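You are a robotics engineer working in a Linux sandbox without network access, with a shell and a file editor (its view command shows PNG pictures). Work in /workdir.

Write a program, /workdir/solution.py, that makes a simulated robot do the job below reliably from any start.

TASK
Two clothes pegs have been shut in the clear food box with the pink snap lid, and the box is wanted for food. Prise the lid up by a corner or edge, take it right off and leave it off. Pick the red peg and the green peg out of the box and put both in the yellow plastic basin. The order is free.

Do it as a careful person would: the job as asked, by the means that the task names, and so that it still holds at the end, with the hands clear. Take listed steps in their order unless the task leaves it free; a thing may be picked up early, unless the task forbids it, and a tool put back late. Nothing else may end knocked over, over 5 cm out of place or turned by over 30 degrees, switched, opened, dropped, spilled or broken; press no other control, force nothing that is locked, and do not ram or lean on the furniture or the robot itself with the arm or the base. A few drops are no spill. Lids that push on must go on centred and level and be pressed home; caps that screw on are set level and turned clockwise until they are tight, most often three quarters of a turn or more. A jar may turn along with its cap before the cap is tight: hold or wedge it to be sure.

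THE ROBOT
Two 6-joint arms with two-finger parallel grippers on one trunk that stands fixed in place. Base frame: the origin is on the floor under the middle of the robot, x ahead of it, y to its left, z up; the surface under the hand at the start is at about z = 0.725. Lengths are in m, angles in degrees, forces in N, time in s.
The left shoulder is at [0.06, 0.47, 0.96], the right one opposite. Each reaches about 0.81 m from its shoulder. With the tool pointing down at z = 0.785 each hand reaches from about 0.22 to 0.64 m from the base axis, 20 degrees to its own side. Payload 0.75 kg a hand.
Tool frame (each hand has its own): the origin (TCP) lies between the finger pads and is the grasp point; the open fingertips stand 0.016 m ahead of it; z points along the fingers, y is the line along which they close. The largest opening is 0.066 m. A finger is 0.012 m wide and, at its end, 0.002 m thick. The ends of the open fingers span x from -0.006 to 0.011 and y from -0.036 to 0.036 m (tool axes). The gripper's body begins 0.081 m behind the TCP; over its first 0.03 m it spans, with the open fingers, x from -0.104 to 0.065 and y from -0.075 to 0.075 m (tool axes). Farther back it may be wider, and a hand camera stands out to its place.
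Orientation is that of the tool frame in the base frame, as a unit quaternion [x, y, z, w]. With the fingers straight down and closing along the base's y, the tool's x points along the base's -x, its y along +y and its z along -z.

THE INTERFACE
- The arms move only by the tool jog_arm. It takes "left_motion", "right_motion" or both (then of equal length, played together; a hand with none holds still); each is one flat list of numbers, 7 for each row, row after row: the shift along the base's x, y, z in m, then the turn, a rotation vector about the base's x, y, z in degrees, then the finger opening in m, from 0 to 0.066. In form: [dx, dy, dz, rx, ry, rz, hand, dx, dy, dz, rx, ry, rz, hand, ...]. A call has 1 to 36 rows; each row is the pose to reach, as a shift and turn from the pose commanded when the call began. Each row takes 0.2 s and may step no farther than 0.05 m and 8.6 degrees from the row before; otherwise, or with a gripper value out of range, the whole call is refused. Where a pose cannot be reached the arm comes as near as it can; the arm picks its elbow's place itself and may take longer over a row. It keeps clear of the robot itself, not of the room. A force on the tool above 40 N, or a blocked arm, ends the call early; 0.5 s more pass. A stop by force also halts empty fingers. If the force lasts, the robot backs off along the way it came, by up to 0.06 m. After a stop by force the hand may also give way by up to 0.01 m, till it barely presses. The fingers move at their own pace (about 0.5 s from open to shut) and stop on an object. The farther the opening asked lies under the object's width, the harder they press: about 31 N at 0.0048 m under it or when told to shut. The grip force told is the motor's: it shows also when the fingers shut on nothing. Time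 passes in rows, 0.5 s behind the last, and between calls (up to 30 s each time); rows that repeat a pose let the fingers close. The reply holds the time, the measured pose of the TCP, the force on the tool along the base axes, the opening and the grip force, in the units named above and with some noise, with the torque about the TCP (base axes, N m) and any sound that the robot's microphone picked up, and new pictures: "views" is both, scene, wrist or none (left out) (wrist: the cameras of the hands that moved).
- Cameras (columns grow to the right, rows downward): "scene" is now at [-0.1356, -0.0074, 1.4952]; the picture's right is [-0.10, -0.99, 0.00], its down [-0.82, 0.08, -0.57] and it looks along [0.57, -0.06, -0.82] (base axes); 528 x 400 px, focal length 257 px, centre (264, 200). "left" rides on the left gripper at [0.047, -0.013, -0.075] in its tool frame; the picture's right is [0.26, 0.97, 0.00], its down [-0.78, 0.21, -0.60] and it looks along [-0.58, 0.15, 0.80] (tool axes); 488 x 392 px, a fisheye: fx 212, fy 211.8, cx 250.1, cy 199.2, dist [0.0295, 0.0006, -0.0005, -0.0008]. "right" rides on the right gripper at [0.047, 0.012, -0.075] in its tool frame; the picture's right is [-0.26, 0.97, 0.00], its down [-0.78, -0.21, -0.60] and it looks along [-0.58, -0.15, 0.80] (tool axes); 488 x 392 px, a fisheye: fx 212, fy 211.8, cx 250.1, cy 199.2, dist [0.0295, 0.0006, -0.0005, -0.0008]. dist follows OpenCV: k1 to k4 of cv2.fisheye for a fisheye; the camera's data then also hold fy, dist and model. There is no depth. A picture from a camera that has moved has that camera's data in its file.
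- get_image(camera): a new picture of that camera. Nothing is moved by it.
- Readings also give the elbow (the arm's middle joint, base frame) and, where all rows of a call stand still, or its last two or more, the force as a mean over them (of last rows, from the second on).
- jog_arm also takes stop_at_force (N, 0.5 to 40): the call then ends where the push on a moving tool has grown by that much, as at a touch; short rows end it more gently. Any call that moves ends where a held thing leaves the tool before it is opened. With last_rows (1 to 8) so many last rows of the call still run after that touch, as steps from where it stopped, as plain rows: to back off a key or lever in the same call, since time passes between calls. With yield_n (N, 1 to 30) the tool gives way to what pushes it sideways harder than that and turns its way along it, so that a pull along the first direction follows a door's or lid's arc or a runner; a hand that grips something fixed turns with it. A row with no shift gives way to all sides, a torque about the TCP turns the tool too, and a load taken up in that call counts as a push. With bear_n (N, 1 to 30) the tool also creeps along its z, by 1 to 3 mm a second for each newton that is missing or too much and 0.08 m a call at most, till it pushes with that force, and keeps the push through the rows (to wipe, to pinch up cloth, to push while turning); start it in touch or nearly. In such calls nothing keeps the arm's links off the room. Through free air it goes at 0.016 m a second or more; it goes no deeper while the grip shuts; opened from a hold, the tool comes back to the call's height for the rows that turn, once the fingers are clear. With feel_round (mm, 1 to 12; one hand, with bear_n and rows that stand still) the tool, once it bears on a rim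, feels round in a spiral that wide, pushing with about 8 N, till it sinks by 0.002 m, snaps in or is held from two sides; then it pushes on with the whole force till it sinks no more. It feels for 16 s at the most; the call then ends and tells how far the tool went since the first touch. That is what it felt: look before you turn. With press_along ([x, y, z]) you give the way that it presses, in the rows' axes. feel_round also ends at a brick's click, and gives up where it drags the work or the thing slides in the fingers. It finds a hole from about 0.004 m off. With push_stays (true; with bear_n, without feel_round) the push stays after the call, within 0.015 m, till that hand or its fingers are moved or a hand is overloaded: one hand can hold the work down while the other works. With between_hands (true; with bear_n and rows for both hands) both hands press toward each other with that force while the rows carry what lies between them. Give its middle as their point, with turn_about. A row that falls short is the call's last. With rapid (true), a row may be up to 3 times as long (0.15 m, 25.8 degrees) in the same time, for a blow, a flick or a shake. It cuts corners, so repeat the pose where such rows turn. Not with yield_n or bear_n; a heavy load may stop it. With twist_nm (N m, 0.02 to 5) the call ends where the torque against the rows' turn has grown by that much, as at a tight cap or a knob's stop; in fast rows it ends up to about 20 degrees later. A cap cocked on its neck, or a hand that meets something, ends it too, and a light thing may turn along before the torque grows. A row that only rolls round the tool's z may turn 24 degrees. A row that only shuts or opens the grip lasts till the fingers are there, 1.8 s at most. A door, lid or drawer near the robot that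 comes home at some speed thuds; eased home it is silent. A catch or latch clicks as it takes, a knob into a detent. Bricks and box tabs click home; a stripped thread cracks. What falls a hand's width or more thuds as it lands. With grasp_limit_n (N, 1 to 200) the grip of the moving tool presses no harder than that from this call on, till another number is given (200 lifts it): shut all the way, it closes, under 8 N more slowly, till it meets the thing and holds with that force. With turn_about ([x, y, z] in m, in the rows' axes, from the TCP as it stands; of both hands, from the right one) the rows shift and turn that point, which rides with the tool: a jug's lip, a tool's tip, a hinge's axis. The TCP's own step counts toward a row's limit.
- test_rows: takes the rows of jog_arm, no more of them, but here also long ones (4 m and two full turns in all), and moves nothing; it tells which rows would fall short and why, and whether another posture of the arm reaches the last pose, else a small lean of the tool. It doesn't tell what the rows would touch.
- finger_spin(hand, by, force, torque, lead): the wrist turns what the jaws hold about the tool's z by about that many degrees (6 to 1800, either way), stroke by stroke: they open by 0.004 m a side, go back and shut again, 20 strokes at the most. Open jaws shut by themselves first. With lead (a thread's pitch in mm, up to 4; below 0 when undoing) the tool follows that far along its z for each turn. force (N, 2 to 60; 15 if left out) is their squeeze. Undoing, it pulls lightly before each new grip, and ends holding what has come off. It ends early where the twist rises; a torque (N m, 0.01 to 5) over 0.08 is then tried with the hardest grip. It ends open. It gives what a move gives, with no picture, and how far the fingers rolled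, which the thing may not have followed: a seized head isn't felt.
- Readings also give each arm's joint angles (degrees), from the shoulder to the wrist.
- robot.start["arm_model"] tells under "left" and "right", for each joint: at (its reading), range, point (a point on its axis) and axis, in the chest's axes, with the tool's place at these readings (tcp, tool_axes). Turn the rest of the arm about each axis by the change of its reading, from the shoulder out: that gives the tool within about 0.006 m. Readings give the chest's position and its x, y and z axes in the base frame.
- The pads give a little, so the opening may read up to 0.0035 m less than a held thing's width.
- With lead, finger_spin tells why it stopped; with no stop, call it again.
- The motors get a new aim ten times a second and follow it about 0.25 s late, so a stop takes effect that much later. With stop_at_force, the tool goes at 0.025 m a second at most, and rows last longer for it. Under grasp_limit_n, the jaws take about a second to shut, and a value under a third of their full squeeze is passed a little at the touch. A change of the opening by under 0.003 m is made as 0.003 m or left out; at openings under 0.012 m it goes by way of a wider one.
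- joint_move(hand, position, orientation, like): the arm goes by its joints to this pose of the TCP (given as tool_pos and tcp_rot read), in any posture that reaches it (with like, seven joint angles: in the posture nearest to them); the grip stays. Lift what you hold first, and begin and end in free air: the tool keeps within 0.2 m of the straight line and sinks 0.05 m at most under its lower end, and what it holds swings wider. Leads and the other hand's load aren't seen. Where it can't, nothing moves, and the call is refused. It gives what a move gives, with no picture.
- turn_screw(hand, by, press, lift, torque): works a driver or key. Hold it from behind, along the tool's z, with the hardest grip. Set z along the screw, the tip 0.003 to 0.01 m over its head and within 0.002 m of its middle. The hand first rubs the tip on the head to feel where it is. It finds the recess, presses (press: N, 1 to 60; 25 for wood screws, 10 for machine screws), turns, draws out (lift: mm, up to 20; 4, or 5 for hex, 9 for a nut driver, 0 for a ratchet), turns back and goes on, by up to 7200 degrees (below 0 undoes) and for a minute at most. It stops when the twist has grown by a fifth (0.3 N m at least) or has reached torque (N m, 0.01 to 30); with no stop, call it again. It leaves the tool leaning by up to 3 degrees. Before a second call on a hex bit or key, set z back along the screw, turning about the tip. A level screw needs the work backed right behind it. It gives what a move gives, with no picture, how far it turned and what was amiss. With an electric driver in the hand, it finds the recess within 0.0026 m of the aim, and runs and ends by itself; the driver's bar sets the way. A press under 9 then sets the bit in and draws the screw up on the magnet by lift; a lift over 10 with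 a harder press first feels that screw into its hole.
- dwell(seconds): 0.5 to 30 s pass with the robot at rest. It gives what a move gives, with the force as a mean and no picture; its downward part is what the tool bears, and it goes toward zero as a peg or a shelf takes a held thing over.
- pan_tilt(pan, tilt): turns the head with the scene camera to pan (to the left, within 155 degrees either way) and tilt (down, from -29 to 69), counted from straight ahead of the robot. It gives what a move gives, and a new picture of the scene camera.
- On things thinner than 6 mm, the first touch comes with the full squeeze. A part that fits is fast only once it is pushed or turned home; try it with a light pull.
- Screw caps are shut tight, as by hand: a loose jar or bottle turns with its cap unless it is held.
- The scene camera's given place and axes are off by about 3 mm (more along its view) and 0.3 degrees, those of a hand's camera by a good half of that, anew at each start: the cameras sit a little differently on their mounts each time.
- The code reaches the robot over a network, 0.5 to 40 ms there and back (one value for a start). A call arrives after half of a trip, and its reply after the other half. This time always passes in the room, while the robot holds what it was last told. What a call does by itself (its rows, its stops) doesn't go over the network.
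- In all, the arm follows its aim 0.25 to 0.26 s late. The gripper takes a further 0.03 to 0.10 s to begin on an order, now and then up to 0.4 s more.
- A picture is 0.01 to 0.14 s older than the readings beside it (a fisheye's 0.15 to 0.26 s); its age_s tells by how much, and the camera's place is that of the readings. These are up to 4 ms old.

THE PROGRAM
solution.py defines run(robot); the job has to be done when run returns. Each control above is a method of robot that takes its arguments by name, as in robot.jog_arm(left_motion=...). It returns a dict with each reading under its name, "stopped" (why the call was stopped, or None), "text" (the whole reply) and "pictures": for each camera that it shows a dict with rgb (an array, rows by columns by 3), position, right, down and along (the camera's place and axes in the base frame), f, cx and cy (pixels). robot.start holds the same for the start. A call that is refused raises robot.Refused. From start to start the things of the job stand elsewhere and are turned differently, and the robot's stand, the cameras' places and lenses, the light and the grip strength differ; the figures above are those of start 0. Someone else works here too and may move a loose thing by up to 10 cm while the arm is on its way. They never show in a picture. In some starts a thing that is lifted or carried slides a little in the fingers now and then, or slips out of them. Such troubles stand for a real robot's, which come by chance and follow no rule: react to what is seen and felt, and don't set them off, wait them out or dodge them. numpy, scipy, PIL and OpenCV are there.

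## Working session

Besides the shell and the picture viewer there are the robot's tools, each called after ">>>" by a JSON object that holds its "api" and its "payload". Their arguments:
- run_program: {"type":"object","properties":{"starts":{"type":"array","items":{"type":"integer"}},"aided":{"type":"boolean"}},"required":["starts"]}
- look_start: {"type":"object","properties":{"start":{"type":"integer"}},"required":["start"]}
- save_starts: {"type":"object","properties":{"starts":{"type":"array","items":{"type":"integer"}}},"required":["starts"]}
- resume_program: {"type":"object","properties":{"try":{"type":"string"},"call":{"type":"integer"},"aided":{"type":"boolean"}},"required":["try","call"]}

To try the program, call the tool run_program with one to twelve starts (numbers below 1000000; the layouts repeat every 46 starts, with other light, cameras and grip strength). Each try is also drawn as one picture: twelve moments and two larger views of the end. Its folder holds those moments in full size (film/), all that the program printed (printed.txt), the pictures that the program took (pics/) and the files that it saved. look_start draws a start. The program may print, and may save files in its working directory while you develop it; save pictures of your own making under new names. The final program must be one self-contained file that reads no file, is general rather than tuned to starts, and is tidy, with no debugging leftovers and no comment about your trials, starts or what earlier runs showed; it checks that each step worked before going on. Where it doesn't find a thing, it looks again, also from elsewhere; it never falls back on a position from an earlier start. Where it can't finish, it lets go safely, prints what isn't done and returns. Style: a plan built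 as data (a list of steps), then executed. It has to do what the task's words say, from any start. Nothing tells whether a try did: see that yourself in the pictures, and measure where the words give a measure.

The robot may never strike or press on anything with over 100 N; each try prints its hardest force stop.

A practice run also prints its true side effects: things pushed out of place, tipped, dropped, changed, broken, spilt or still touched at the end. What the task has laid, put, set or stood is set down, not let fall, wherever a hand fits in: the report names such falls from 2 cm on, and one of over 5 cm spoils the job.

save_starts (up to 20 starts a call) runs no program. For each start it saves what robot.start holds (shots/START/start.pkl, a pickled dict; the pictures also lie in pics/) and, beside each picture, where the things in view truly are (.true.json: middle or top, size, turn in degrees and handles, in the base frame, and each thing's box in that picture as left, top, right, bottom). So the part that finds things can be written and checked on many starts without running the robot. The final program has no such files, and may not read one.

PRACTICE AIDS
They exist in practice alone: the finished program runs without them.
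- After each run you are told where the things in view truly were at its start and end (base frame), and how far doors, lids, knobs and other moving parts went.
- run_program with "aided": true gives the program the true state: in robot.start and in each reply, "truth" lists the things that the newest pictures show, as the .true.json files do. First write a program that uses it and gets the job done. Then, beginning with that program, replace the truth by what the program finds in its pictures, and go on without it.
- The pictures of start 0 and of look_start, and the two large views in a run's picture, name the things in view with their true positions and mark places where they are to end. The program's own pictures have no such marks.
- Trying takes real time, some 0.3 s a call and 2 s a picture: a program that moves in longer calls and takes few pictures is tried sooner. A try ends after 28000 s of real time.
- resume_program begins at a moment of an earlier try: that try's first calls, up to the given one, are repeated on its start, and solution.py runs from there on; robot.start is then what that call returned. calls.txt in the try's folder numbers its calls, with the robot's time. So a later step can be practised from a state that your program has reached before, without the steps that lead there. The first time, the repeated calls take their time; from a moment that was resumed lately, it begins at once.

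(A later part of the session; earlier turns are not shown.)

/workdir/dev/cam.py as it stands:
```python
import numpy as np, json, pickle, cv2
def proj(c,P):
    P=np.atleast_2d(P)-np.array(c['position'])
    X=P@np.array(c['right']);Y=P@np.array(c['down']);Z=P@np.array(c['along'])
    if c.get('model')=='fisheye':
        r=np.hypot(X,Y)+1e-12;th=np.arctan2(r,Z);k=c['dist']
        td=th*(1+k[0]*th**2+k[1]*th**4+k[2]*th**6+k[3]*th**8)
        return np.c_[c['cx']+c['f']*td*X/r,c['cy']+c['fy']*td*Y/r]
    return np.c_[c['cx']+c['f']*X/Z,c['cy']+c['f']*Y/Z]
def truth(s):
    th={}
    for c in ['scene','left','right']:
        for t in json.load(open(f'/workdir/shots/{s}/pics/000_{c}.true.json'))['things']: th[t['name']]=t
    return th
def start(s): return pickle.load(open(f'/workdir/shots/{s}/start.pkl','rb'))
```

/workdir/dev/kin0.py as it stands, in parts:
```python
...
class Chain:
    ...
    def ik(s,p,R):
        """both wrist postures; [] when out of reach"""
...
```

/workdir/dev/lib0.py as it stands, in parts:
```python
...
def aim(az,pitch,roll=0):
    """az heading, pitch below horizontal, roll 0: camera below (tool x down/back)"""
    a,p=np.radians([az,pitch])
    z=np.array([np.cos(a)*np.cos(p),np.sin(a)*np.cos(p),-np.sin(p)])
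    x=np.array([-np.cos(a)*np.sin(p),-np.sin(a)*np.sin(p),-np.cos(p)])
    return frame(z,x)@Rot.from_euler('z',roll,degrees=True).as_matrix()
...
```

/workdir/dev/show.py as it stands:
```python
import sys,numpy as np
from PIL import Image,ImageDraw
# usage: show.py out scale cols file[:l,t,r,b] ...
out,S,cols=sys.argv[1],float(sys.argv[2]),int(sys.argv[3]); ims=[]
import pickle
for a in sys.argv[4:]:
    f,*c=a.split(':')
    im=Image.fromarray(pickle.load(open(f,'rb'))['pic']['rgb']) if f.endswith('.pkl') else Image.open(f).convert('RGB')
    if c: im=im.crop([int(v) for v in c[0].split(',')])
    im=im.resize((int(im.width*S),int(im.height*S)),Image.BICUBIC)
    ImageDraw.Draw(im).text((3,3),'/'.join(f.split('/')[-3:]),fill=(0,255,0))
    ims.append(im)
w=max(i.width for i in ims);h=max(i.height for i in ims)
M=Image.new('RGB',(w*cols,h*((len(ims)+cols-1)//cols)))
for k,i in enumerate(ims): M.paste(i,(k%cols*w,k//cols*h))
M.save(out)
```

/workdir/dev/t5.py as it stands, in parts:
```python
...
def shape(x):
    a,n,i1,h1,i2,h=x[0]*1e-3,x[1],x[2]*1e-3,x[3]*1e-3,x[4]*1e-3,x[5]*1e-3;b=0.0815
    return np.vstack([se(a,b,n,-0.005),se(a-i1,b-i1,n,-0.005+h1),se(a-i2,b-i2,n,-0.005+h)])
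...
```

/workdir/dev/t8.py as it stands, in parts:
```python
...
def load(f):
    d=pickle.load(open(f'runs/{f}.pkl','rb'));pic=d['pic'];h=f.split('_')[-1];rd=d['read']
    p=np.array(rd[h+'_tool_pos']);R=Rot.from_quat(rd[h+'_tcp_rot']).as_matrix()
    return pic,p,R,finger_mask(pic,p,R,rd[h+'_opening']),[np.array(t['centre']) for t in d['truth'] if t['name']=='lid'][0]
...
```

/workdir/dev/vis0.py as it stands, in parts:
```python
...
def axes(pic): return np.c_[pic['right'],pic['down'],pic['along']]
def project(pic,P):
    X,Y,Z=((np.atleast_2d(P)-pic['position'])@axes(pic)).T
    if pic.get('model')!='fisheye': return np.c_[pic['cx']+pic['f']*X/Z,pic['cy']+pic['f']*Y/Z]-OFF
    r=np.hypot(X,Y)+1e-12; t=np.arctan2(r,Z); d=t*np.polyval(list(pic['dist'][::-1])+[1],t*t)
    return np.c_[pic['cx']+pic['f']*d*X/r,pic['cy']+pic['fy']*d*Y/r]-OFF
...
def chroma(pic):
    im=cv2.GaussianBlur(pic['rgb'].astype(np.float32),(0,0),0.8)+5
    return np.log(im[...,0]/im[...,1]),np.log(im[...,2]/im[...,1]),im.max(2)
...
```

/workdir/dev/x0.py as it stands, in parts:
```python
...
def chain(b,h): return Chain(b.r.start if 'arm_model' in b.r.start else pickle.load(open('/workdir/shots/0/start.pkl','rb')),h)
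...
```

View /workdir/start0/pics/000_scene.png

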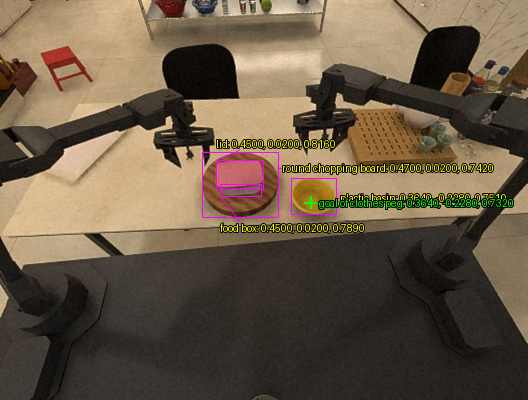

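```bash
cd /workdir; python3 dev/show.py dev/o.png 1.5 2 runs/019_start0/s_10_left.pkl runs/019_start0/s_12_left.pkl runs/019_start0/s_11_scene.pkl runs/019_start0/s_01_left.pkl; python3 - <<'E'
import pickle
d=pickle.load(open('runs/019_start0/s_12_left.pkl','rb'))
for t in d['truth']: print(t)
print({k:v for k,v in d['pic'].items() if k!='rgb'})
print(d['read'])
E
```

```text
{'name': 'food box', 'centre': [0.456, 0.03, 0.789], 'size': [0.151, 0.108, 0.057], 'yaw': 93.0, 'tilt': 0, 'foot_top_z': [0.76, 0.817]}
{'name': 'clothes peg', 'centre': [0.449, 0.022, 0.769], 'size': [0.011, 0.062, 0.011], 'yaw': 95.0, 'tilt': 0, 'foot_top_z': [0.764, 0.775]}
{'name': 'plastic basin', 'centre': [0.364, -0.228, 0.751], 'size': [0.14, 0.14, 0.051], 'yaw': -159.0, 'tilt': 0, 'foot_top_z': [0.725, 0.776]}
{'name': 'clothes peg', 'centre': [0.471, 0.043, 0.769], 'size': [0.011, 0.062, 0.011], 'yaw': 93.0, 'tilt': 0, 'foot_top_z': [0.764, 0.775]}
{'name': 'clothes peg jaw', 'centre': [0.448, 0.033, 0.769], 'moves': 'turns', 'axis': [0.0, 0.0, 1.0], 'pivot': [0.448, 0.028, 0.769], 'now': -0.0, 'shut_open': [0.0, 26.0]}
{'name': 'clothes peg jaw', 'centre': [0.47, 0.054, 0.769], 'moves': 'turns', 'axis': [0.0, 0.0, 1.0], 'pivot': [0.47, 0.049, 0.769], 'now': -0.0, 'shut_open': [0.0, 26.0]}
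{'name': 'round chopping board', 'centre': [0.47, 0.02, 0.742], 'size': [0.28, 0.28, 0.035], 'yaw': 90.0, 'tilt': 0, 'foot_top_z': [0.725, 0.76]}
{'name': 'lid', 'centre': [0.454, 0.287, 0.73], 'size': [0.163, 0.116, 0.01], 'yaw': 91.0, 'tilt': 0, 'foot_top_z': [0.725, 0.734]}
{'position': array([0.4367, 0.0773, 0.8912]), 'right': array([ 0.9663,  0.2577, -0.0028]), 'down': array([ 0.21  , -0.7809,  0.5883]), 'along': array([ 0.1494, -0.5691, -0.8086]), 'f': 212.0, 'cx': 250.1, 'cy': 199.2, 'fy': 211.8, 'dist': array([ 0.0295,  0.0006, -0.0005, -0.0008]), 'model': 'fisheye', 'age_s': 0.153}
{'stopped': None, 'text': "clock: 63.2\nleft_tool_pos: [0.4484, 0.0317, 0.8157]\nleft_tcp_rot: [0.706, 0.708, 0.001, -0.005]\nleft_wrist_force: [4.1, -3.9, 4.3]\nleft_torque: [0.2, 0.32, -0.04]\nleft_opening: 0.0257\nleft_grasp_force: 0.0\nleft_joint angles: [48.5, 60.6, 0.0, 37.1, 0.0, 83.0, -41.4]\nleft_elbow: [0.253, 0.253, 1.0561]\nright_tool_pos: [0.4501, -0.1278, 0.9303]\nright_tcp_rot: [-0.474, 0.777, 0.222, 0.35]\nright_wrist_force: [0.3, 0.1, 1.4]\nright_torque: [-0.07, 0.0, 0.06]\nright_opening: 0.0\nright_grasp_force: 23.9\nright_joint angles: [32.7, 15.5, 0.0, 109.3, 66.0, 25.1, -84.5]\nright_elbow: [0.176, -0.396, 1.233]\nleft joints allow a turn about the tool's z of: [130.0, -210.0]\nchest position: [0.0, -0.0, 0.9601]\nchest axes: [[1.0, 0.0, 0.0], [0.0, 1.0, 0.0], [0.0, 0.0, 1.0]]\nhead pan, tilt: [-5.9, 55.3]", 'clock': 63.2, 'left_tool_pos': [0.4484, 0.0317, 0.8157], 'left_tcp_rot': [0.706, 0.708, 0.001, -0.005], 'left_wrist_force': [4.1, -3.9, 4.3], 'left_torque': [0.2, 0.32, -0.04], 'left_opening': 0.0257, 'left_grasp_force': 0.0, 'left_joint angles': [48.5, 60.6, 0.0, 37.1, 0.0, 83.0, -41.4], 'left_elbow': [0.253, 0.253, 1.0561], 'right_tool_pos': [0.4501, -0.1278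, 0.9303], 'right_tcp_rot': [-0.474, 0.777, 0.222, 0.35], 'right_wrist_force': [0.3, 0.1, 1.4], 'right_torque': [-0.07, 0.0, 0.06], 'right_opening': 0.0, 'right_grasp_force': 23.9, 'right_joint angles': [32.7, 15.5, 0.0, 109.3, 66.0, 25.1, -84.5], 'right_elbow': [0.176, -0.396, 1.233], "left joints allow a turn about the tool's z of": [130.0, -210.0], 'chest position': [0.0, -0.0, 0.9601], 'chest axes': [[1.0, 0.0, 0.0], [0.0, 1.0, 0.0], [0.0, 0.0, 1.0]], 'head pan, tilt': [-5.9, 55.3], 'truth': [{'name': 'food box', 'centre': [0.456, 0.03, 0.789], 'size': [0.151, 0.108, 0.057], 'yaw': 93.0, 'tilt': 0, 'foot_top_z': [0.76, 0.817]}, {'name': 'clothes peg', 'centre': [0.449, 0.022, 0.769], 'size': [0.011, 0.062, 0.011], 'yaw': 95.0, 'tilt': 0, 'foot_top_z': [0.764, 0.775]}, {'name': 'plastic basin', 'centre': [0.364, -0.228, 0.751], 'size': [0.14, 0.14, 0.051], 'yaw': -159.0, 'tilt': 0, 'foot_top_z': [0.725, 0.776]}, {'name': 'clothes peg', 'centre': [0.471, 0.043, 0.769], 'size': [0.011, 0.062, 0.011], 'yaw': 93.0, 'tilt': 0, 'foot_top_z': [0.764, 0.775]}, {'name': 'clothes peg jaw', 'centre': [0.448, 0.033, 0.769], 'moves': 'turns', 'axis': [0.0, 0.0, 1.0], 'pivot': [0.448, 0.028, 0.769], 'now': -0.0, 'shut_open': [0.0, 26.0]}, {'name': 'clothes peg jaw', 'centre': [0.47, 0.054, 0.769], 'moves': 'turns', 'axis': [0.0, 0.0, 1.0], 'pivot': [0.47, 0.049, 0.769], 'now': -0.0, 'shut_open': [0.0, 26.0]}, {'name': 'round chopping board', 'centre': [0.47, 0.02, 0.742], 'size': [0.28, 0.28, 0.035], 'yaw': 90.0, 'tilt': 0, 'foot_top_z': [0.725, 0.76]}, {'name': 'lid', 'centre': [0.454, 0.287, 0.73], 'size': [0.163, 0.116, 0.01], 'yaw': 91.0, 'tilt': 0, 'foot_top_z': [0.725, 0.734]}, {'name': 'clothes peg', 'centre': [0.651, 0.214, 0.73], 'size': [0.011, 0.062, 0.011], 'yaw': 90.0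, 'tilt': 0, 'foot_top_z': [0.725, 0.736]}, {'name': 'clothes peg jaw', 'centre': [0.651, 0.225, 0.73], 'moves': 'turns', 'axis': [0.0, 0.0, 1.0], 'pivot': [0.65, 0.22, 0.73], 'now': -0.0, 'shut_open': [0.0, 26.0]}]}
```

View /workdir/dev/o.png

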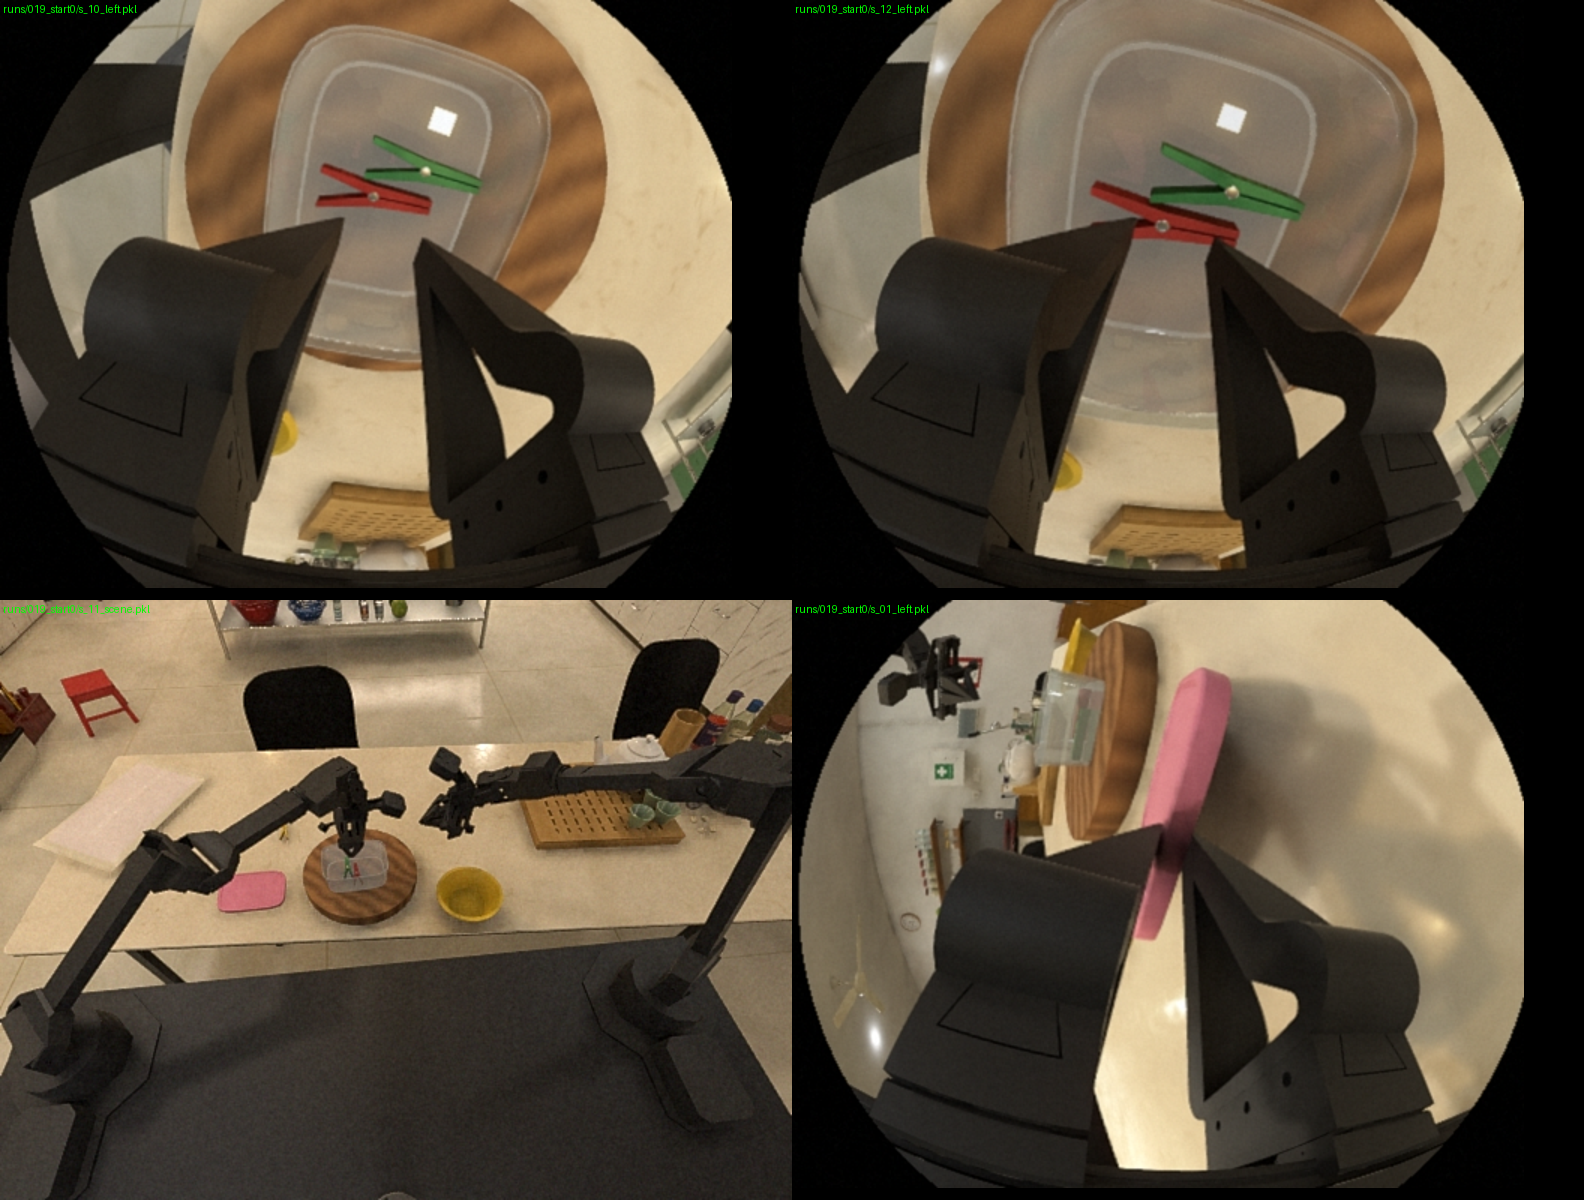

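```bash
cd /workdir; cat > dev/t12.py <<'E'
import sys,pickle,numpy as np,cv2
exec(open('dev/lib0.py').read()); exec(open('dev/vis0.py').read())
out=[]
for f in ['runs/019_start0/s_10_left.pkl','runs/019_start0/s_12_left.pkl']:
    d=pickle.load(open(f,'rb')); pic=d['pic']
    xs=np.arange(0.39,0.52,0.0002); ys=np.arange(0.08,-0.03,-0.0002)
    X,Y=np.meshgrid(xs,ys); P=np.c_[X.ravel(),Y.ravel(),np.full(X.size,0.775)]
    q=project(pic,P).reshape(*X.shape,2).astype(np.float32)
    im=cv2.remap(pic['rgb'],q[...,0],q[...,1],cv2.INTER_CUBIC)
    for k in range(0,im.shape[1],50): im[:6,k]=255
    for k in range(0,im.shape[0],50): im[k,:6]=255
    out.append(im)
    u,v,V=chroma(pic)
    for name,m in(('red',u>0.7),('green',u<-0.3)):
        print(name,m.sum(),np.percentile(u[m],[10,50,90]),np.percentile(v[m],[10,50,90]),np.percentile(V[m],[10,50,90]))
cv2.imwrite('dev/o.png',np.hstack(out)[...,::-1])
E
python3 dev/t12.py; python3 dev/show.py dev/o2.png 1.5 2 start0/pics/000_right.png shots/2/pics/000_right.png shots/5/pics/000_right.png shots/7/pics/000_right.png
```

```text
red 919 [0.8241 1.008  1.1132] [-0.3156 -0.2234 -0.1856] [ 92.7522 139.0173 153.9994]
green 774 [-0.5189 -0.4157 -0.3372] [-0.6338 -0.5723 -0.5094] [ 95.4084 118.0105 131.4642]
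red 1506 [0.8507 1.042  1.1755] [-0.4397 -0.2149 -0.1748] [ 68.4359 125.1566 139.3697]
green 1585 [-0.5741 -0.4751 -0.3582] [-0.6888 -0.5952 -0.5325] [ 72.7606 102.0947 117.7464]
```

View /workdir/dev/o.png

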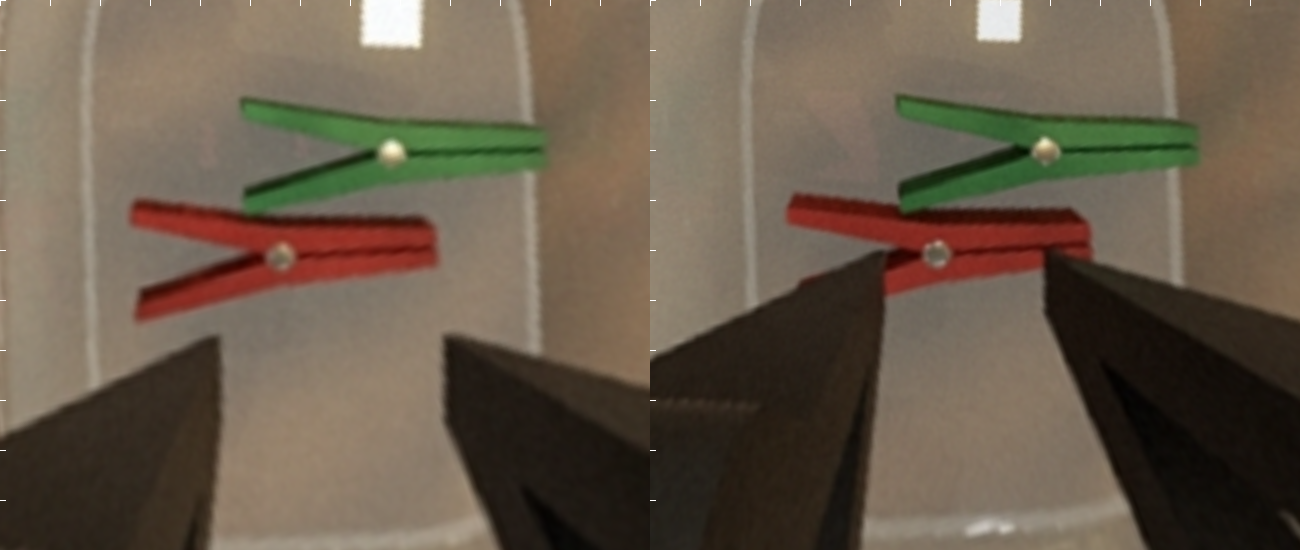

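View /workdir/dev/o2.png

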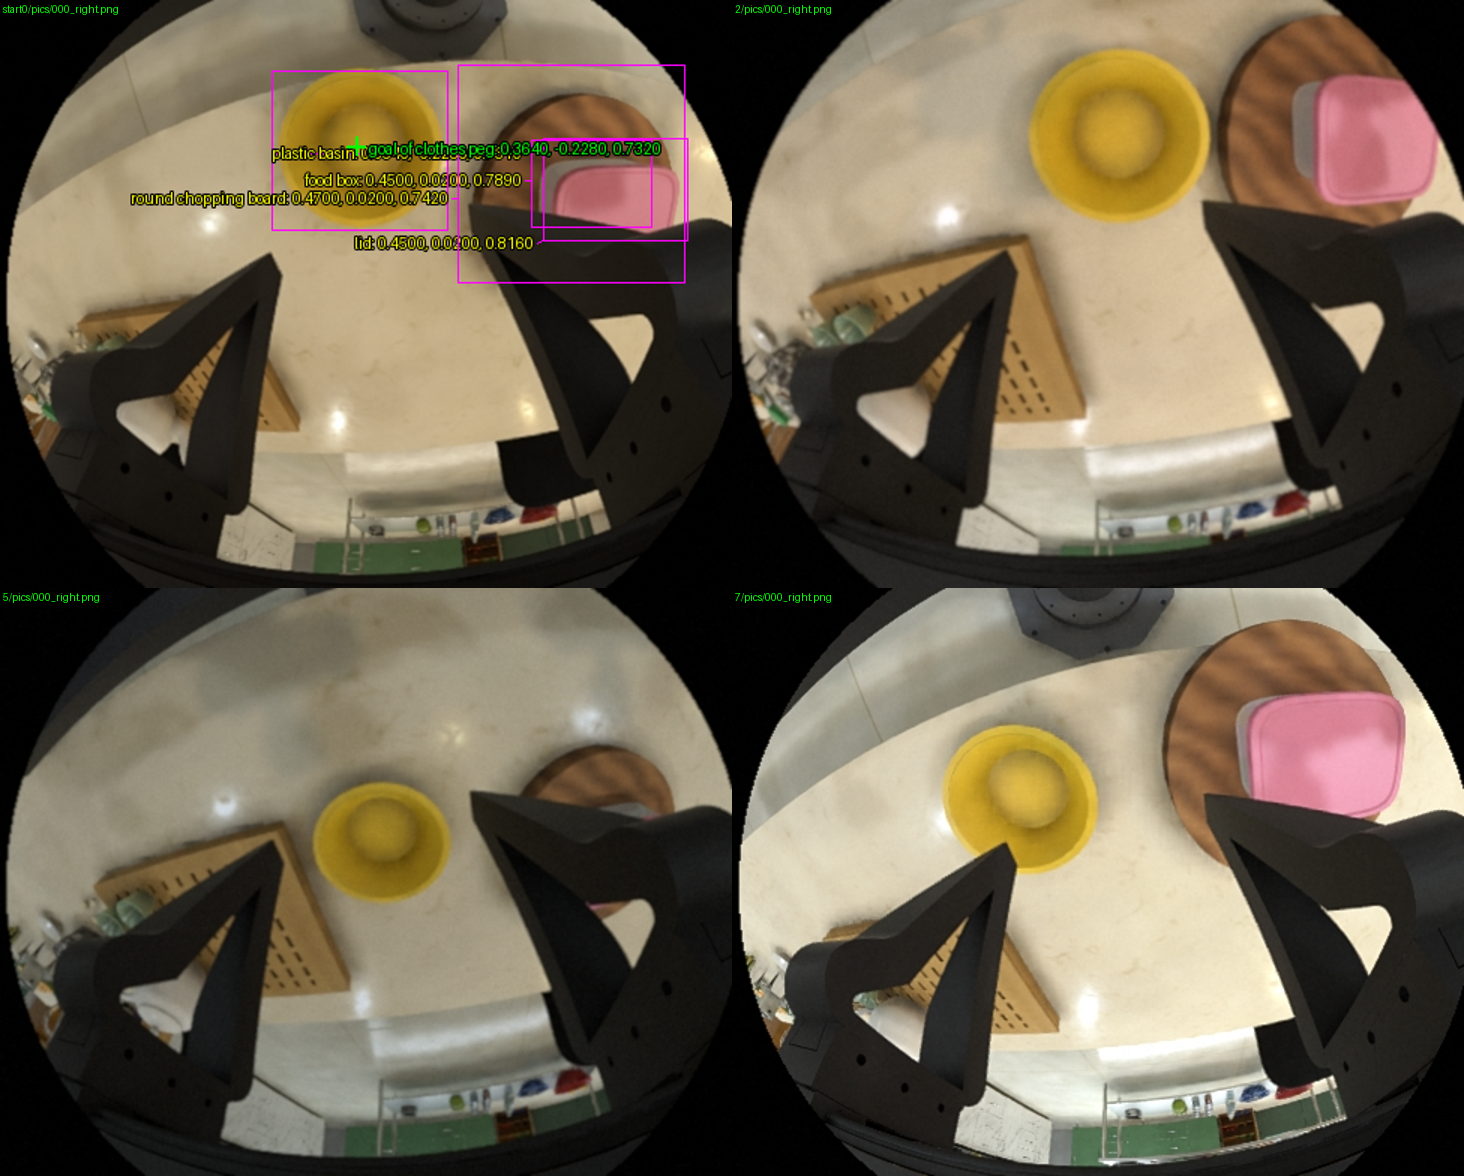

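```bash
cd /workdir; cat > dev/t13.py <<'E'
import sys,pickle,numpy as np,cv2
sys.path.insert(0,'dev')
exec(open('dev/lib0.py').read()); exec(open('dev/vis0.py').read())
from cam import truth,start
def samp(pic,P):
    u,v,V=chroma(pic); q=project(pic,P).round().astype(int); H,W=u.shape
    ok=(q[:,0]>=0)&(q[:,0]<W)&(q[:,1]>=0)&(q[:,1]<H); q=q[ok]
    a=np.c_[u[q[:,1],q[:,0]],v[q[:,1],q[:,0]],V[q[:,1],q[:,0]]]
    return a[a[:,2]>85]
def disc(c,r0,r1,z,n=600):
    g=np.random.default_rng(0); t=g.uniform(0,6.283,n); r=np.sqrt(g.uniform(r0**2,r1**2,n))
    return np.c_[c[0]+r*np.cos(t),c[1]+r*np.sin(t),np.full(n,z)]
for cam in('scene','right'):
  rows=[]
  for s in range(48):
    T=truth(s); pic=start(s)['pictures'][cam]; u,v,V=chroma(pic)
    b=V>np.percentile(V,70); g=np.array([np.median(u[b]),np.median(v[b])])
    tb=np.median(samp(pic,disc(T['plastic basin']['centre'],0.1,0.14,0.725)),0)
    r=[*g,*(tb[:2]-g),tb[2]]
    for P in(disc(T['plastic basin']['centre'],0,0.055,0.776),disc(T['round chopping board']['centre'],0.1,0.125,0.76),disc(T['lid']['centre'],0,0.04,0.82)):
        a=samp(pic,P)
        r+=list(np.median(a[:,:2],0)-g) if len(a)>100 else [np.nan]*2
    rows.append(r)
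  rows=np.array(rows)
  print(cam,'cast u v | table-cast u v V | basin u v | board u v | lid u v')
  for p in(0,5,50,95,100): print(p,np.nanpercentile(rows,p,axis=0).round(2))
E
python3 dev/t13.py
```

```text
scene cast u v | table-cast u v V | basin u v | board u v | lid u v
0 [ -0.01  -0.25   0.02  -0.11 142.21   0.15  -1.23   0.3   -0.32   0.4    0.22]
5 [  0.02  -0.22   0.02  -0.09 157.33   0.16  -1.19   0.31  -0.31   0.43   0.23]
50 [  0.06  -0.16   0.03  -0.06 181.08   0.17  -1.11   0.32  -0.27   0.46   0.26]
95 [  0.12  -0.1    0.05  -0.04 224.39   0.2   -0.91   0.34  -0.26   0.48   0.28]
100 [  0.16  -0.08   0.07  -0.03 256.89   0.23  -0.79   0.37  -0.24   0.5    0.29]
right cast u v | table-cast u v V | basin u v | board u v | lid u v
0 [ -0.    -0.25  -0.    -0.08 152.61   0.13  -1.22   0.24  -0.28   0.27   0.24]
5 [  0.05  -0.24   0.    -0.06 159.33   0.15  -1.21   0.26  -0.27   0.29   0.25]
50 [  0.08  -0.19   0.01  -0.03 189.69   0.16  -1.09   0.28  -0.25   0.36   0.27]
95 [  0.13  -0.14   0.03  -0.01 235.61   0.18  -1.02   0.31  -0.22   0.41   0.28]
100 [  0.16  -0.13   0.04  -0.   249.21   0.19  -0.93   0.31  -0.17   0.45   0.3 ]
```

```bash
cd /workdir; cat > dev/t14.py <<'E'
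import sys,pickle,numpy as np,cv2
sys.path.insert(0,'dev')
exec(open('dev/lib0.py').read()); exec(open('dev/kin0.py').read())
from cam import truth,start
tip=np.array([0.004,0,0.016])
for s in (36,34,28,12,17,23,6,43,2,0,44,25):
    T=truth(s); c=np.array(T['lid']['centre']); ch=Chain(start(s),'left')
    seq=[(c+[-0.01,0.13,0.18],aim(-64,18,225)),(c+[-0.01,0.13,0.06],aim(-64,18,225)),(c+[0,0.075,-0.016],aim(-64,18,225)),(c+[0,0.072,0.004],aim(-90,10,270)),(c+[0,0.33,-0.03],aim(-90,22,270)),(c+[0,0.33,-0.08],aim(-90,44,270))]
    print(s,c[:2])
    for p,R in seq:
        Q=ch.ik(p-R@tip,R); print('    ',[q.round(0).astype(int).tolist() for q in Q])
E
python3 dev/t14.py; python3 -c "
import pickle;d=pickle.load(open('/workdir/shots/0/start.pkl','rb'));print(d['arm_model']['left']);print(d.keys())"
```

```text
36 [0.4   0.336]
     [[-37, -2, 133, 69, 86, 3], [-37, -2, 133, -111, -86, -177]]
     [[-37, 18, 136, 72, 78, -20], [-37, 18, 136, -108, -78, 160]]
     [[-27, 33, 138, 86, 72, -35], [-27, 33, 138, -94, -72, 145]]
     [[-24, 39, 117, 64, 90, -68], [-24, 39, 117, -116, -90, 112]]
     [[-49, 55, 74, 40, 108, -58], [-49, 55, 74, -140, -108, 122]]
     [[-46, 47, 86, 30, 84, -60], [-46, 47, 86, -150, -84, 120]]
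34 [0.4   0.331]
     [[-36, 3, 128, 70, 86, 3], [-36, 3, 128, -110, -86, -177]]
     [[-36, 23, 132, 73, 78, -20], [-36, 23, 132, -107, -78, 160]]
     [[-26, 38, 133, 87, 72, -35], [-26, 38, 133, -93, -72, 145]]
     [[-23, 45, 112, 65, 90, -68], [-23, 45, 112, -115, -90, 112]]
     [[-49, 60, 70, 40, 107, -58], [-49, 60, 70, -140, -107, 122]]
     [[-45, 52, 82, 31, 83, -60], [-45, 52, 82, -149, -83, 120]]
28 [0.45  0.236]
     [[-16, 3, 128, 82, 71, 7], [-16, 3, 128, -98, -71, -173]]
     [[-16, 24, 131, 91, 69, -18], [-16, 24, 131, -89, -69, 162]]
     [[-5, 39, 128, 106, 68, -32], [-5, 39, 128, -74, -68, 148]]
     [[-7, 46, 106, 79, 84, -63], [-7, 46, 106, -101, -84, 117]]
     [[-37, 56, 79, 48, 97, -55], [-37, 56, 79, -132, -97, 125]]
     [[-32, 50, 89, 39, 75, -54], [-32, 50, 89, -141, -75, 126]]
12 [0.4   0.246]
     [[-21, -4, 137, 80, 74, 5], [-21, -4, 137, -100, -74, -175]]
     [[-21, 20, 140, 88, 71, -24], [-21, 20, 140, -92, -71, 156]]
     [[-8, 37, 138, 106, 71, -40], [-8, 37, 138, -74, -71, 140]]
     [[-10, 43, 117, 77, 84, -70], [-10, 43, 117, -103, -84, 110]]
     [[-42, 52, 89, 44, 96, -62], [-42, 52, 89, -136, -96, 118]]
     [[-37, 45, 98, 37, 72, -61], [-37, 45, 98, -143, -72, 119]]
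17 [0.539 0.15 ]
     [[1, 15, 110, 90, 58, 14], [1, 15, 110, -90, -58, -166]]
     [[1, 32, 113, 101, 60, -8], [1, 32, 113, -79, -60, 172]]
     [[9, 45, 107, 113, 58, -18], [9, 45, 107, -67, -58, 162]]
     [[4, 56, 82, 86, 80, -47], [4, 56, 82, -94, -80, 133]]
     [[-24, 61, 67, 58, 93, -44], [-24, 61, 67, -122, -93, 136]]
     [[-19, 56, 75, 45, 74, -41], [-19, 56, 75, -135, -74, 139]]
23 [0.582 0.1  ]
     [[7, 23, 98, 90, 53, 19], [7, 23, 98, -90, -53, -161]]
     [[7, 37, 101, 103, 55, -2], [7, 37, 101, -77, -55, 178]]
     [[14, 50, 93, 113, 52, -10], [14, 50, 93, -67, -52, 170]]
     [[9, 64, 64, 88, 77, -37], [9, 64, 64, -92, -77, 143]]
     [[-17, 66, 57, 63, 91, -37], [-17, 66, 57, -117, -91, 143]]
     [[-12, 61, 64, 47, 75, -33], [-12, 61, 64, -133, -75, 147]]
6 [0.45  0.191]
     [[-7, 2, 129, 88, 64, 7], [-7, 2, 129, -92, -64, -173]]
     [[-7, 23, 133, 99, 66, -20], [-7, 23, 133, -81, -66, 160]]
     [[3, 39, 128, 115, 66, -32], [3, 39, 128, -65, -66, 148]]
     [[-1, 46, 107, 85, 81, -63], [-1, 46, 107, -95, -81, 117]]
     [[-32, 52, 88, 51, 92, -57], [-32, 52, 88, -129, -92, 123]]
     [[-28, 47, 95, 43, 70, -54], [-28, 47, 95, -137, -70, 126]]
43 [0.508 0.05 ]
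     [[16, 13, 114, 101, 46, 11], [16, 13, 114, -79, -46, -169]]
     [[16, 30, 117, 118, 52, -14], [16, 30, 117, -62, -52, 166]]
     [[24, 45, 107, 129, 52, -23], [24, 45, 107, -51, -52, 157]]
     [[17, 54, 86, 96, 72, -49], [17, 54, 86, -84, -72, 131]]
     [[-14, 52, 88, 66, 82, -51], [-14, 52, 88, -114, -82, 129]]
     [[-8, 48, 92, 54, 62, -44], [-8, 48, 92, -126, -62, 136]]
2 [0.4   0.109]
     [[10, -6, 139, 102, 51, 4], [10, -6, 139, -78, -51, -176]]
     [[10, 19, 143, 120, 62, -28], [10, 19, 143, -60, -62, 152]]
     [[22, 38, 135, 135, 66, -39], [22, 38, 135, -45, -66, 141]]
     [[13, 43, 117, 98, 76, -70], [13, 43, 117, -82, -76, 110]]
     [[-26, 44, 110, 57, 81, -66], [-26, 44, 110, -123, -81, 114]]
     [[-20, 39, 115, 52, 59, -61], [-20, 39, 115, -128, -59, 119]]
0 [0.45 0.02]
     [[25, 6, 124, 111, 40, 4], [25, 6, 124, -69, -40, -176]]
     [[25, 25, 127, 130, 52, -23], [25, 25, 127, -50, -52, 157]]
     [[32, 42, 116, 141, 54, -31], [32, 42, 116, -39, -54, 149]]
     [[23, 49, 98, 104, 69, -58], [23, 49, 98, -76, -69, 122]]
     [[-11, 45, 105, 69, 76, -60], [-11, 45, 105, -111, -76, 120]]
     [[-5, 42, 108, 60, 55, -52], [-5, 42, 108, -120, -55, 128]]
44 [0.382 0.05 ]
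     [[25, -6, 139, 115, 41, -1], [25, -6, 139, -65, -41, 179]]
     [[25, 19, 143, 135, 58, -32], [25, 19, 143, -45, -58, 148]]
     [[34, 38, 132, 148, 64, -40], [34, 38, 132, -32, -64, 140]]
     [[23, 43, 117, 108, 73, -70], [23, 43, 117, -72, -73, 110]]
     [[-19, 41, 119, 65, 76, -70], [-19, 41, 119, -115, -76, 110]]
     [[-11, 36, 123, 62, 53, -64], [-11, 36, 123, -118, -53, 116]]
25 [0.4   0.017]
     [[29, -1, 133, 119, 38, -2], [29, -1, 133, -61, -38, 178]]
     [[29, 21, 136, 138, 54, -30], [29, 21, 136, -42, -54, 150]]
     [[37, 40, 125, 150, 58, -37], [37, 40, 125, -30, -58, 143]]
     [[26, 45, 109, 110, 70, -66], [26, 45, 109, -70, -70, 114]]
     [[-13, 41, 117, 70, 74, -68], [-13, 41, 117, -110, -74, 112]]
     [[-5, 37, 120, 65, 52, -61], [-5, 37, 120, -115, -52, 119]]
{'at': [44.19, 22.69, 0.0, 79.33, 0.0, 78.6, 44.02], 'range': [[-175.0, 175.0], [-104.0, 70.0], [0.0, 0.0], [2.0, 178.0], [-175.0, 175.0], [-105.0, 126.0], [-175.0, 175.0]], 'point': [[0.06, 0.47, -0.048], [0.06, 0.47, 0.0], [0.06, 0.47, 0.0], [0.1824, 0.351, 0.2538], [0.3226, 0.2147, 0.2122], [0.3927, 0.1465, 0.1913], [0.3919, 0.1473, 0.0866]], 'axis': [[0.0, 0.0, -1.0], [0.6971, 0.717, 0.0], [0.0, 0.0, 0.0], [0.6971, 0.717, 0.0], [-0.7013, 0.6818, 0.2082], [0.6971, 0.717, 0.0001], [0.0077, -0.0076, 0.9999]], 'slides': [False, False, False, False, False, False, False], 'tcp': [0.3913, 0.148, -0.0084], 'tool_axes': [[-1.0, 0.0022, 0.007], [0.0023, 1.0, 0.0076], [-0.0069, 0.0076, -0.9999]]}
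dict_keys(['stopped', 'text', 'clock', 'left_tool_pos', 'left_tcp_rot', 'left_wrist_force', 'left_torque', 'left_opening', 'left_grasp_force', 'left_joint angles', 'left_elbow', 'right_tool_pos', 'right_tcp_rot', 'right_wrist_force', 'right_torque', 'right_opening', 'right_grasp_force', 'right_joint angles', 'right_elbow', 'chest position', 'chest axes', 'head pan, tilt', 'pictures', 'arm_model'])
```

Create /workdir/dev/main.py:
```python
"""Prise the lid off the food box and put the two clothes pegs in the basin.

The head camera tells roughly where things are.  Each contact is then aimed
with the camera of the hand that makes it, by fitting the outline of a model
of the thing, so that the errors of that arm's readings cancel out.
Lengths are in metres, angles in degrees, forces in newtons.
"""

from collections import namedtuple

import cv2
import numpy as np
from scipy.ndimage import distance_transform_edt, map_coordinates
from scipy.optimize import least_squares
from scipy.spatial.transform import Rotation


class Setback(Exception):
    """A step did not work out; it may be tried again."""


# ------------------------------------------------------------------ geometry

UP = np.array([0.0, 0.0, 1.0])
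LEVEL = np.eye(3)


def unit(vector):
    return np.asarray(vector, float) / np.linalg.norm(vector)


def turn(rotvec):
    return Rotation.from_rotvec(np.radians(rotvec)).as_matrix()


def rotvec_of(rotation):
    return np.degrees(Rotation.from_matrix(rotation).as_rotvec())


def bearing(vector):
    return np.degrees(np.arctan2(vector[1], vector[0]))


def elevation(vector):
    return np.degrees(np.arctan2(vector[2], np.hypot(vector[0], vector[1])))


def apart(a, b):
    """Distance on the table plane."""
    return np.hypot(a[0] - b[0], a[1] - b[1])


def frame(z, near_x):
    z = unit(z)
    x = unit(near_x - z * (near_x @ z))
    return np.c_[x, np.cross(z, x), z]


def aim(heading, pitch, roll=0):
    """Tool orientation with the fingers `pitch` below the horizon; at roll 0 the camera is under them."""
    return turn(heading * UP) @ turn([0, 90 + pitch, 0]) @ turn(roll * UP)


class Pose(namedtuple("Pose", "position rotation")):
    def at(self, points):
        """Points of this frame in the base frame."""
        return self.position + np.asarray(points) @ self.rotation.T

    def local(self, points):
        return (np.asarray(points) - self.position) @ self.rotation

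    @property
    def heading(self):
        return bearing(self.rotation[:, 0])

    def levelled(self):
        return Pose(self.position, turn(self.heading * UP))


# -------------------------------------------------------------------- things

TABLE_Z = 0.725
BOX_FLOOR_Z = TABLE_Z + 0.039
LID_Z = TABLE_Z + 0.091
BASIN_DEPTH = 0.047
BASIN_RIM_Z = TABLE_Z + 0.051
PEG_HEIGHT = 0.010


def ring(half_x, half_y, z, power=2):
    """A superellipse: a circle, or with a higher power a rounded rectangle."""
    angles = np.linspace(0, 2 * np.pi, 48, endpoint=False)
    c, s = np.cos(angles), np.sin(angles)
    radius = (np.abs(c) ** power + np.abs(s) ** power) ** (-1 / power)
    return np.c_[half_x * radius * c, half_y * radius * s, np.full(len(c), z)]


def prism(corners, height):
    return np.array([(x, y, z) for x, y in corners for z in (-height / 2, height / 2)])


# A shape is a union of convex bodies.  `tint` picks its pixels from log(R/G) and log(B/G),
# `contrast` weighs R, G and B so that it stands out, and `headings` are the ways its
# x axis may lie against the long axis of its silhouette.
Shape = namedtuple("Shape", "name bodies tint contrast headings")

LID = Shape(
    "lid",
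    [np.vstack([ring(0.0568, 0.0789, -0.0047, 5), ring(0.0573, 0.0794, 0.0034, 5),
                ring(0.0566, 0.0787, 0.0046, 5)])],
    lambda red, blue: (red > 0.1) & (red + blue > 0.25) & (blue > 0.17 * red),
    (1, -2, 1), (-90,))
BASIN = Shape(
    "basin",
    [np.vstack([ring(0.07, 0.07, -0.001), ring(0.07, 0.07, -0.004), ring(0.044, 0.044, -0.05)])],
    lambda red, blue: (blue < -0.55) & (red > 0) & (red < 0.08 - 0.28 * blue),
    (0.5, 0.5, -1), (0,))
PEG_BODIES = [  # the nose points along x
    prism([(0.031, 0.0043), (0.031, -0.0043), (-0.002, -0.0066), (-0.002, 0.0066)], PEG_HEIGHT),
    prism([(-0.031, 0.0112), (-0.031, 0.0078), (-0.002, 0), (0.002, 0), (0, 0.0065)], PEG_HEIGHT),
    prism([(-0.031, -0.0112), (-0.031, -0.0078), (-0.002, 0), (0.002, 0), (0, -0.0065)], PEG_HEIGHT)]
PEGS = {
    "red": Shape("red peg", PEG_BODIES,
                 lambda red, blue: (red > 0.58) & (blue < 0.15 * red) & (blue > -0.5 * red),
                 (1, -1.3, 0.3), (0, 180)),
    "green": Shape("green peg", PEG_BODIES,
                   lambda red, blue: (red < -0.2) & (blue < 0.4 * red),
                   (-1, 1, 0), (0, 180))}


# -------------------------------------------------------------------- vision

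# Corners of one finger in the tool frame, with its pad at y = 0.
FINGER = np.array([
    (0.0085, 0, 0.016), (-0.001, 0, 0.016), (0.0085, 0.002, 0.016), (0.022, 0, -0.04),
    (-0.015, 0, -0.06), (0.028, 0, -0.058), (0.022, 0.018, -0.035), (-0.015, 0.018, -0.035),
    (0.028, 0.03, -0.058), (0.028, 0.03, -0.045)])


def disc(radius):
    return cv2.getStructuringElement(cv2.MORPH_ELLIPSE, (2 * radius + 1, 2 * radius + 1))


def white_balance(rgb):
    """Channel gains that make the bright surfaces of a picture grey."""
    pixels = rgb.reshape(-1, 3).astype(float) + 1
    bright = pixels[pixels[:, 1] >= np.percentile(pixels[:, 1], 70)]
    return np.median(bright[:, 1:2] / bright, axis=0)


class Picture:
    def __init__(self, data, gains):
        self.origin = np.array(data["position"])
        self.axes = np.c_[data["right"], data["down"], data["along"]]
        self.focal = np.array([data["f"], data.get("fy", data["f"])])
        self.centre = np.array([data["cx"], data["cy"]]) - 0.5
        self.fisheye = [*data["dist"][::-1], 1] if data.get("model") == "fisheye" else None
        self.rgb = (data["rgb"] * gains).astype(np.float32)
        smooth = cv2.GaussianBlur(self.rgb, (0, 0), 0.8) + 5
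        self.red, self.blue = (np.log(smooth[..., k] / smooth[..., 1]) for k in (0, 2))
        self.brightness = smooth.max(axis=2)
        rows, columns = np.indices(self.red.shape)
        self.hidden = np.ones(self.red.shape, bool)
        self.hidden[4:-4, 4:-4] = False
        if self.fisheye:
            self.hidden |= np.hypot(columns - self.centre[0], rows - self.centre[1]) > 238

    def project(self, points):
        local = (np.atleast_2d(points) - self.origin) @ self.axes
        off_axis = np.hypot(local[:, 0], local[:, 1]) + 1e-12
        angle = np.arctan2(off_axis, local[:, 2])
        radius = angle * np.polyval(self.fisheye, angle ** 2) if self.fisheye else np.tan(angle)
        return self.centre + self.focal * local[:, :2] * (radius / off_axis)[:, None]

    def rays(self, pixels):
        flat = (np.atleast_2d(pixels) - self.centre) / self.focal
        radius = np.hypot(flat[:, 0], flat[:, 1]) + 1e-12
        angle = np.arctan(radius)
        for _ in range(8 if self.fisheye else 0):
            angle = radius / np.polyval(self.fisheye, angle ** 2)
        return np.c_[flat * (np.sin(angle) / radius)[:, None], np.cos(angle)] @ self.axes.T

    def on_level(self, pixels, z):
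        """Where the rays of these pixels come down to the height z."""
        rays = self.rays(pixels)
        return self.origin + rays * ((z - self.origin[2]) / np.minimum(rays[:, 2], -0.05))[:, None]

    def silhouette(self, bodies):
        mask = np.zeros(self.red.shape, np.uint8)
        for points in bodies:
            cv2.fillConvexPoly(mask, cv2.convexHull(self.project(points).round().astype(np.int32)), 1)
        return mask

    def hide_fingers(self, tool, opening):
        blend = np.linspace(0, 1, 6)[:, None, None, None]
        finger = (FINGER[:, None] * blend + FINGER[None] * (1 - blend)).reshape(-1, 3) + [0, opening / 2, 0]
        mask = self.silhouette([tool.at(finger * [1, side, 1]) for side in (-1, 1)])
        self.hidden |= cv2.dilate(mask, disc(5)) > 0

    def blobs(self, shape, least=6):
        """Connected patches of the shape's colour, as masks, the largest first."""
        mask = (shape.tint(self.red, self.blue) & (self.brightness > 35)).astype(np.uint8)
        count, labels = cv2.connectedComponents(cv2.morphologyEx(mask, cv2.MORPH_CLOSE, disc(2)))
        sizes = np.bincount(labels[mask > 0], minlength=count)
        return [labels == k for k in np.argsort(-sizes)[:8] if k and sizes[k] >= least]

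    def outline(self, shape, blob):
        """Points on the free edge of a blob, to a fraction of a pixel."""
        contours = cv2.findContours(blob.astype(np.uint8), cv2.RETR_EXTERNAL, cv2.CHAIN_APPROX_NONE)[0]
        contour = max(contours, key=len)[:, 0]
        tangent = np.roll(contour, -3, axis=0) - np.roll(contour, 3, axis=0)
        normal = tangent[:, ::-1] * [-1, 1] / (np.linalg.norm(tangent, axis=1, keepdims=True) + 1e-9)
        offsets = np.arange(-3.5, 3.6, 0.25)
        probes = contour[:, None] + normal[:, None] * offsets[None, :, None]
        profile = map_coordinates(self.rgb @ np.float32(shape.contrast), [probes[..., 1], probes[..., 0]],
                                  order=1, mode="nearest")
        inner, outer = profile[:, :10].mean(axis=1), profile[:, -5:].mean(axis=1)
        share = np.clip((profile - outer[:, None]) / np.maximum(inner - outer, 1)[:, None], 0, 1)
        edge = contour + normal * (offsets[0] + 0.25 * (share.sum(axis=1) - 0.5))[:, None]
        return edge[(inner - outer > 15) & ~self.hidden[contour[:, 1], contour[:, 0]]]


def angle_outside(origin, rays, body):
    """How far each ray passes outside a convex body, in radians (negative inside)."""
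    corners = body - origin
    corners /= np.linalg.norm(corners, axis=1, keepdims=True)
    view = frame(corners.mean(axis=0), np.array([0.3, 0.5, 0.8]))
    flat = corners @ view
    hull = corners[cv2.convexHull(np.float32(1000 * flat[:, :2] / flat[:, 2:]), returnPoints=False)[:, 0]]
    normals = np.cross(hull, np.roll(hull, -1, axis=0))
    normals /= np.linalg.norm(normals, axis=1, keepdims=True) + 1e-12
    return (rays @ (normals * -np.sign(normals @ view[:, 2])[:, None]).T).max(axis=1)


def fit_outline(picture, shape, edge, guess, spread):
    """The pose near `guess` (by `spread`: millimetres and degrees) whose outline follows `edge`."""
    rays = picture.rays(edge)

    def posed(change):
        return Pose(guess.position + change[:3] / 1000, turn(change[3:]) @ guess.rotation)

    def misfit(change, tolerance):
        pose = posed(change)
        gaps = np.min([angle_outside(picture.origin, rays, pose.at(body)) for body in shape.bodies], axis=0)
        gaps = (gaps * picture.focal[0] + 0.3) / tolerance
        return np.r_[0.5 * tolerance * np.sign(gaps) * np.sqrt(np.log1p(gaps ** 2)), change / spread]

    change = np.zeros(6)
    for tolerance in (20, 4, 1):
        change = least_squares(misfit, change, args=(tolerance,), max_nfev=20, ftol=1e-4).x
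    return posed(change)


def blob_poses(picture, shape, blob, z):
    """Level poses at the height z that lie along a blob."""
    points = picture.on_level(np.argwhere(blob)[:, ::-1], z)
    middle = points.mean(axis=0)
    long_axis = np.linalg.eigh(np.cov((points - middle)[:, :2].T))[1][:, 1]
    heading = bearing(long_axis) % 180
    return [Pose(middle, turn((heading + offset) * UP)) for offset in shape.headings]


def find(picture, shape, guess, spread, within):
    """The pose of the shape if the picture shows it within that distance of the guess, else None."""
    best, best_match = None, 0.6
    shown = ~picture.hidden
    expected = picture.silhouette([guess.at(body) for body in shape.bodies]) > 0
    blobs = picture.blobs(shape, least=max(6, (expected & shown).sum() // 12))
    for blob in blobs[:4]:
        edge = picture.outline(shape, blob)
        if len(edge) < 20:
            continue
        guesses = [guess] if (blob & expected).any() else []
        guesses += [pose for pose in blob_poses(picture, shape, blob, guess.position[2])
                    if apart(pose.position, guess.position) < within]
        for start in guesses:
            pose = fit_outline(picture, shape, edge, start, np.array(spread, float))
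            model = picture.silhouette([pose.at(body) for body in shape.bodies]) > 0
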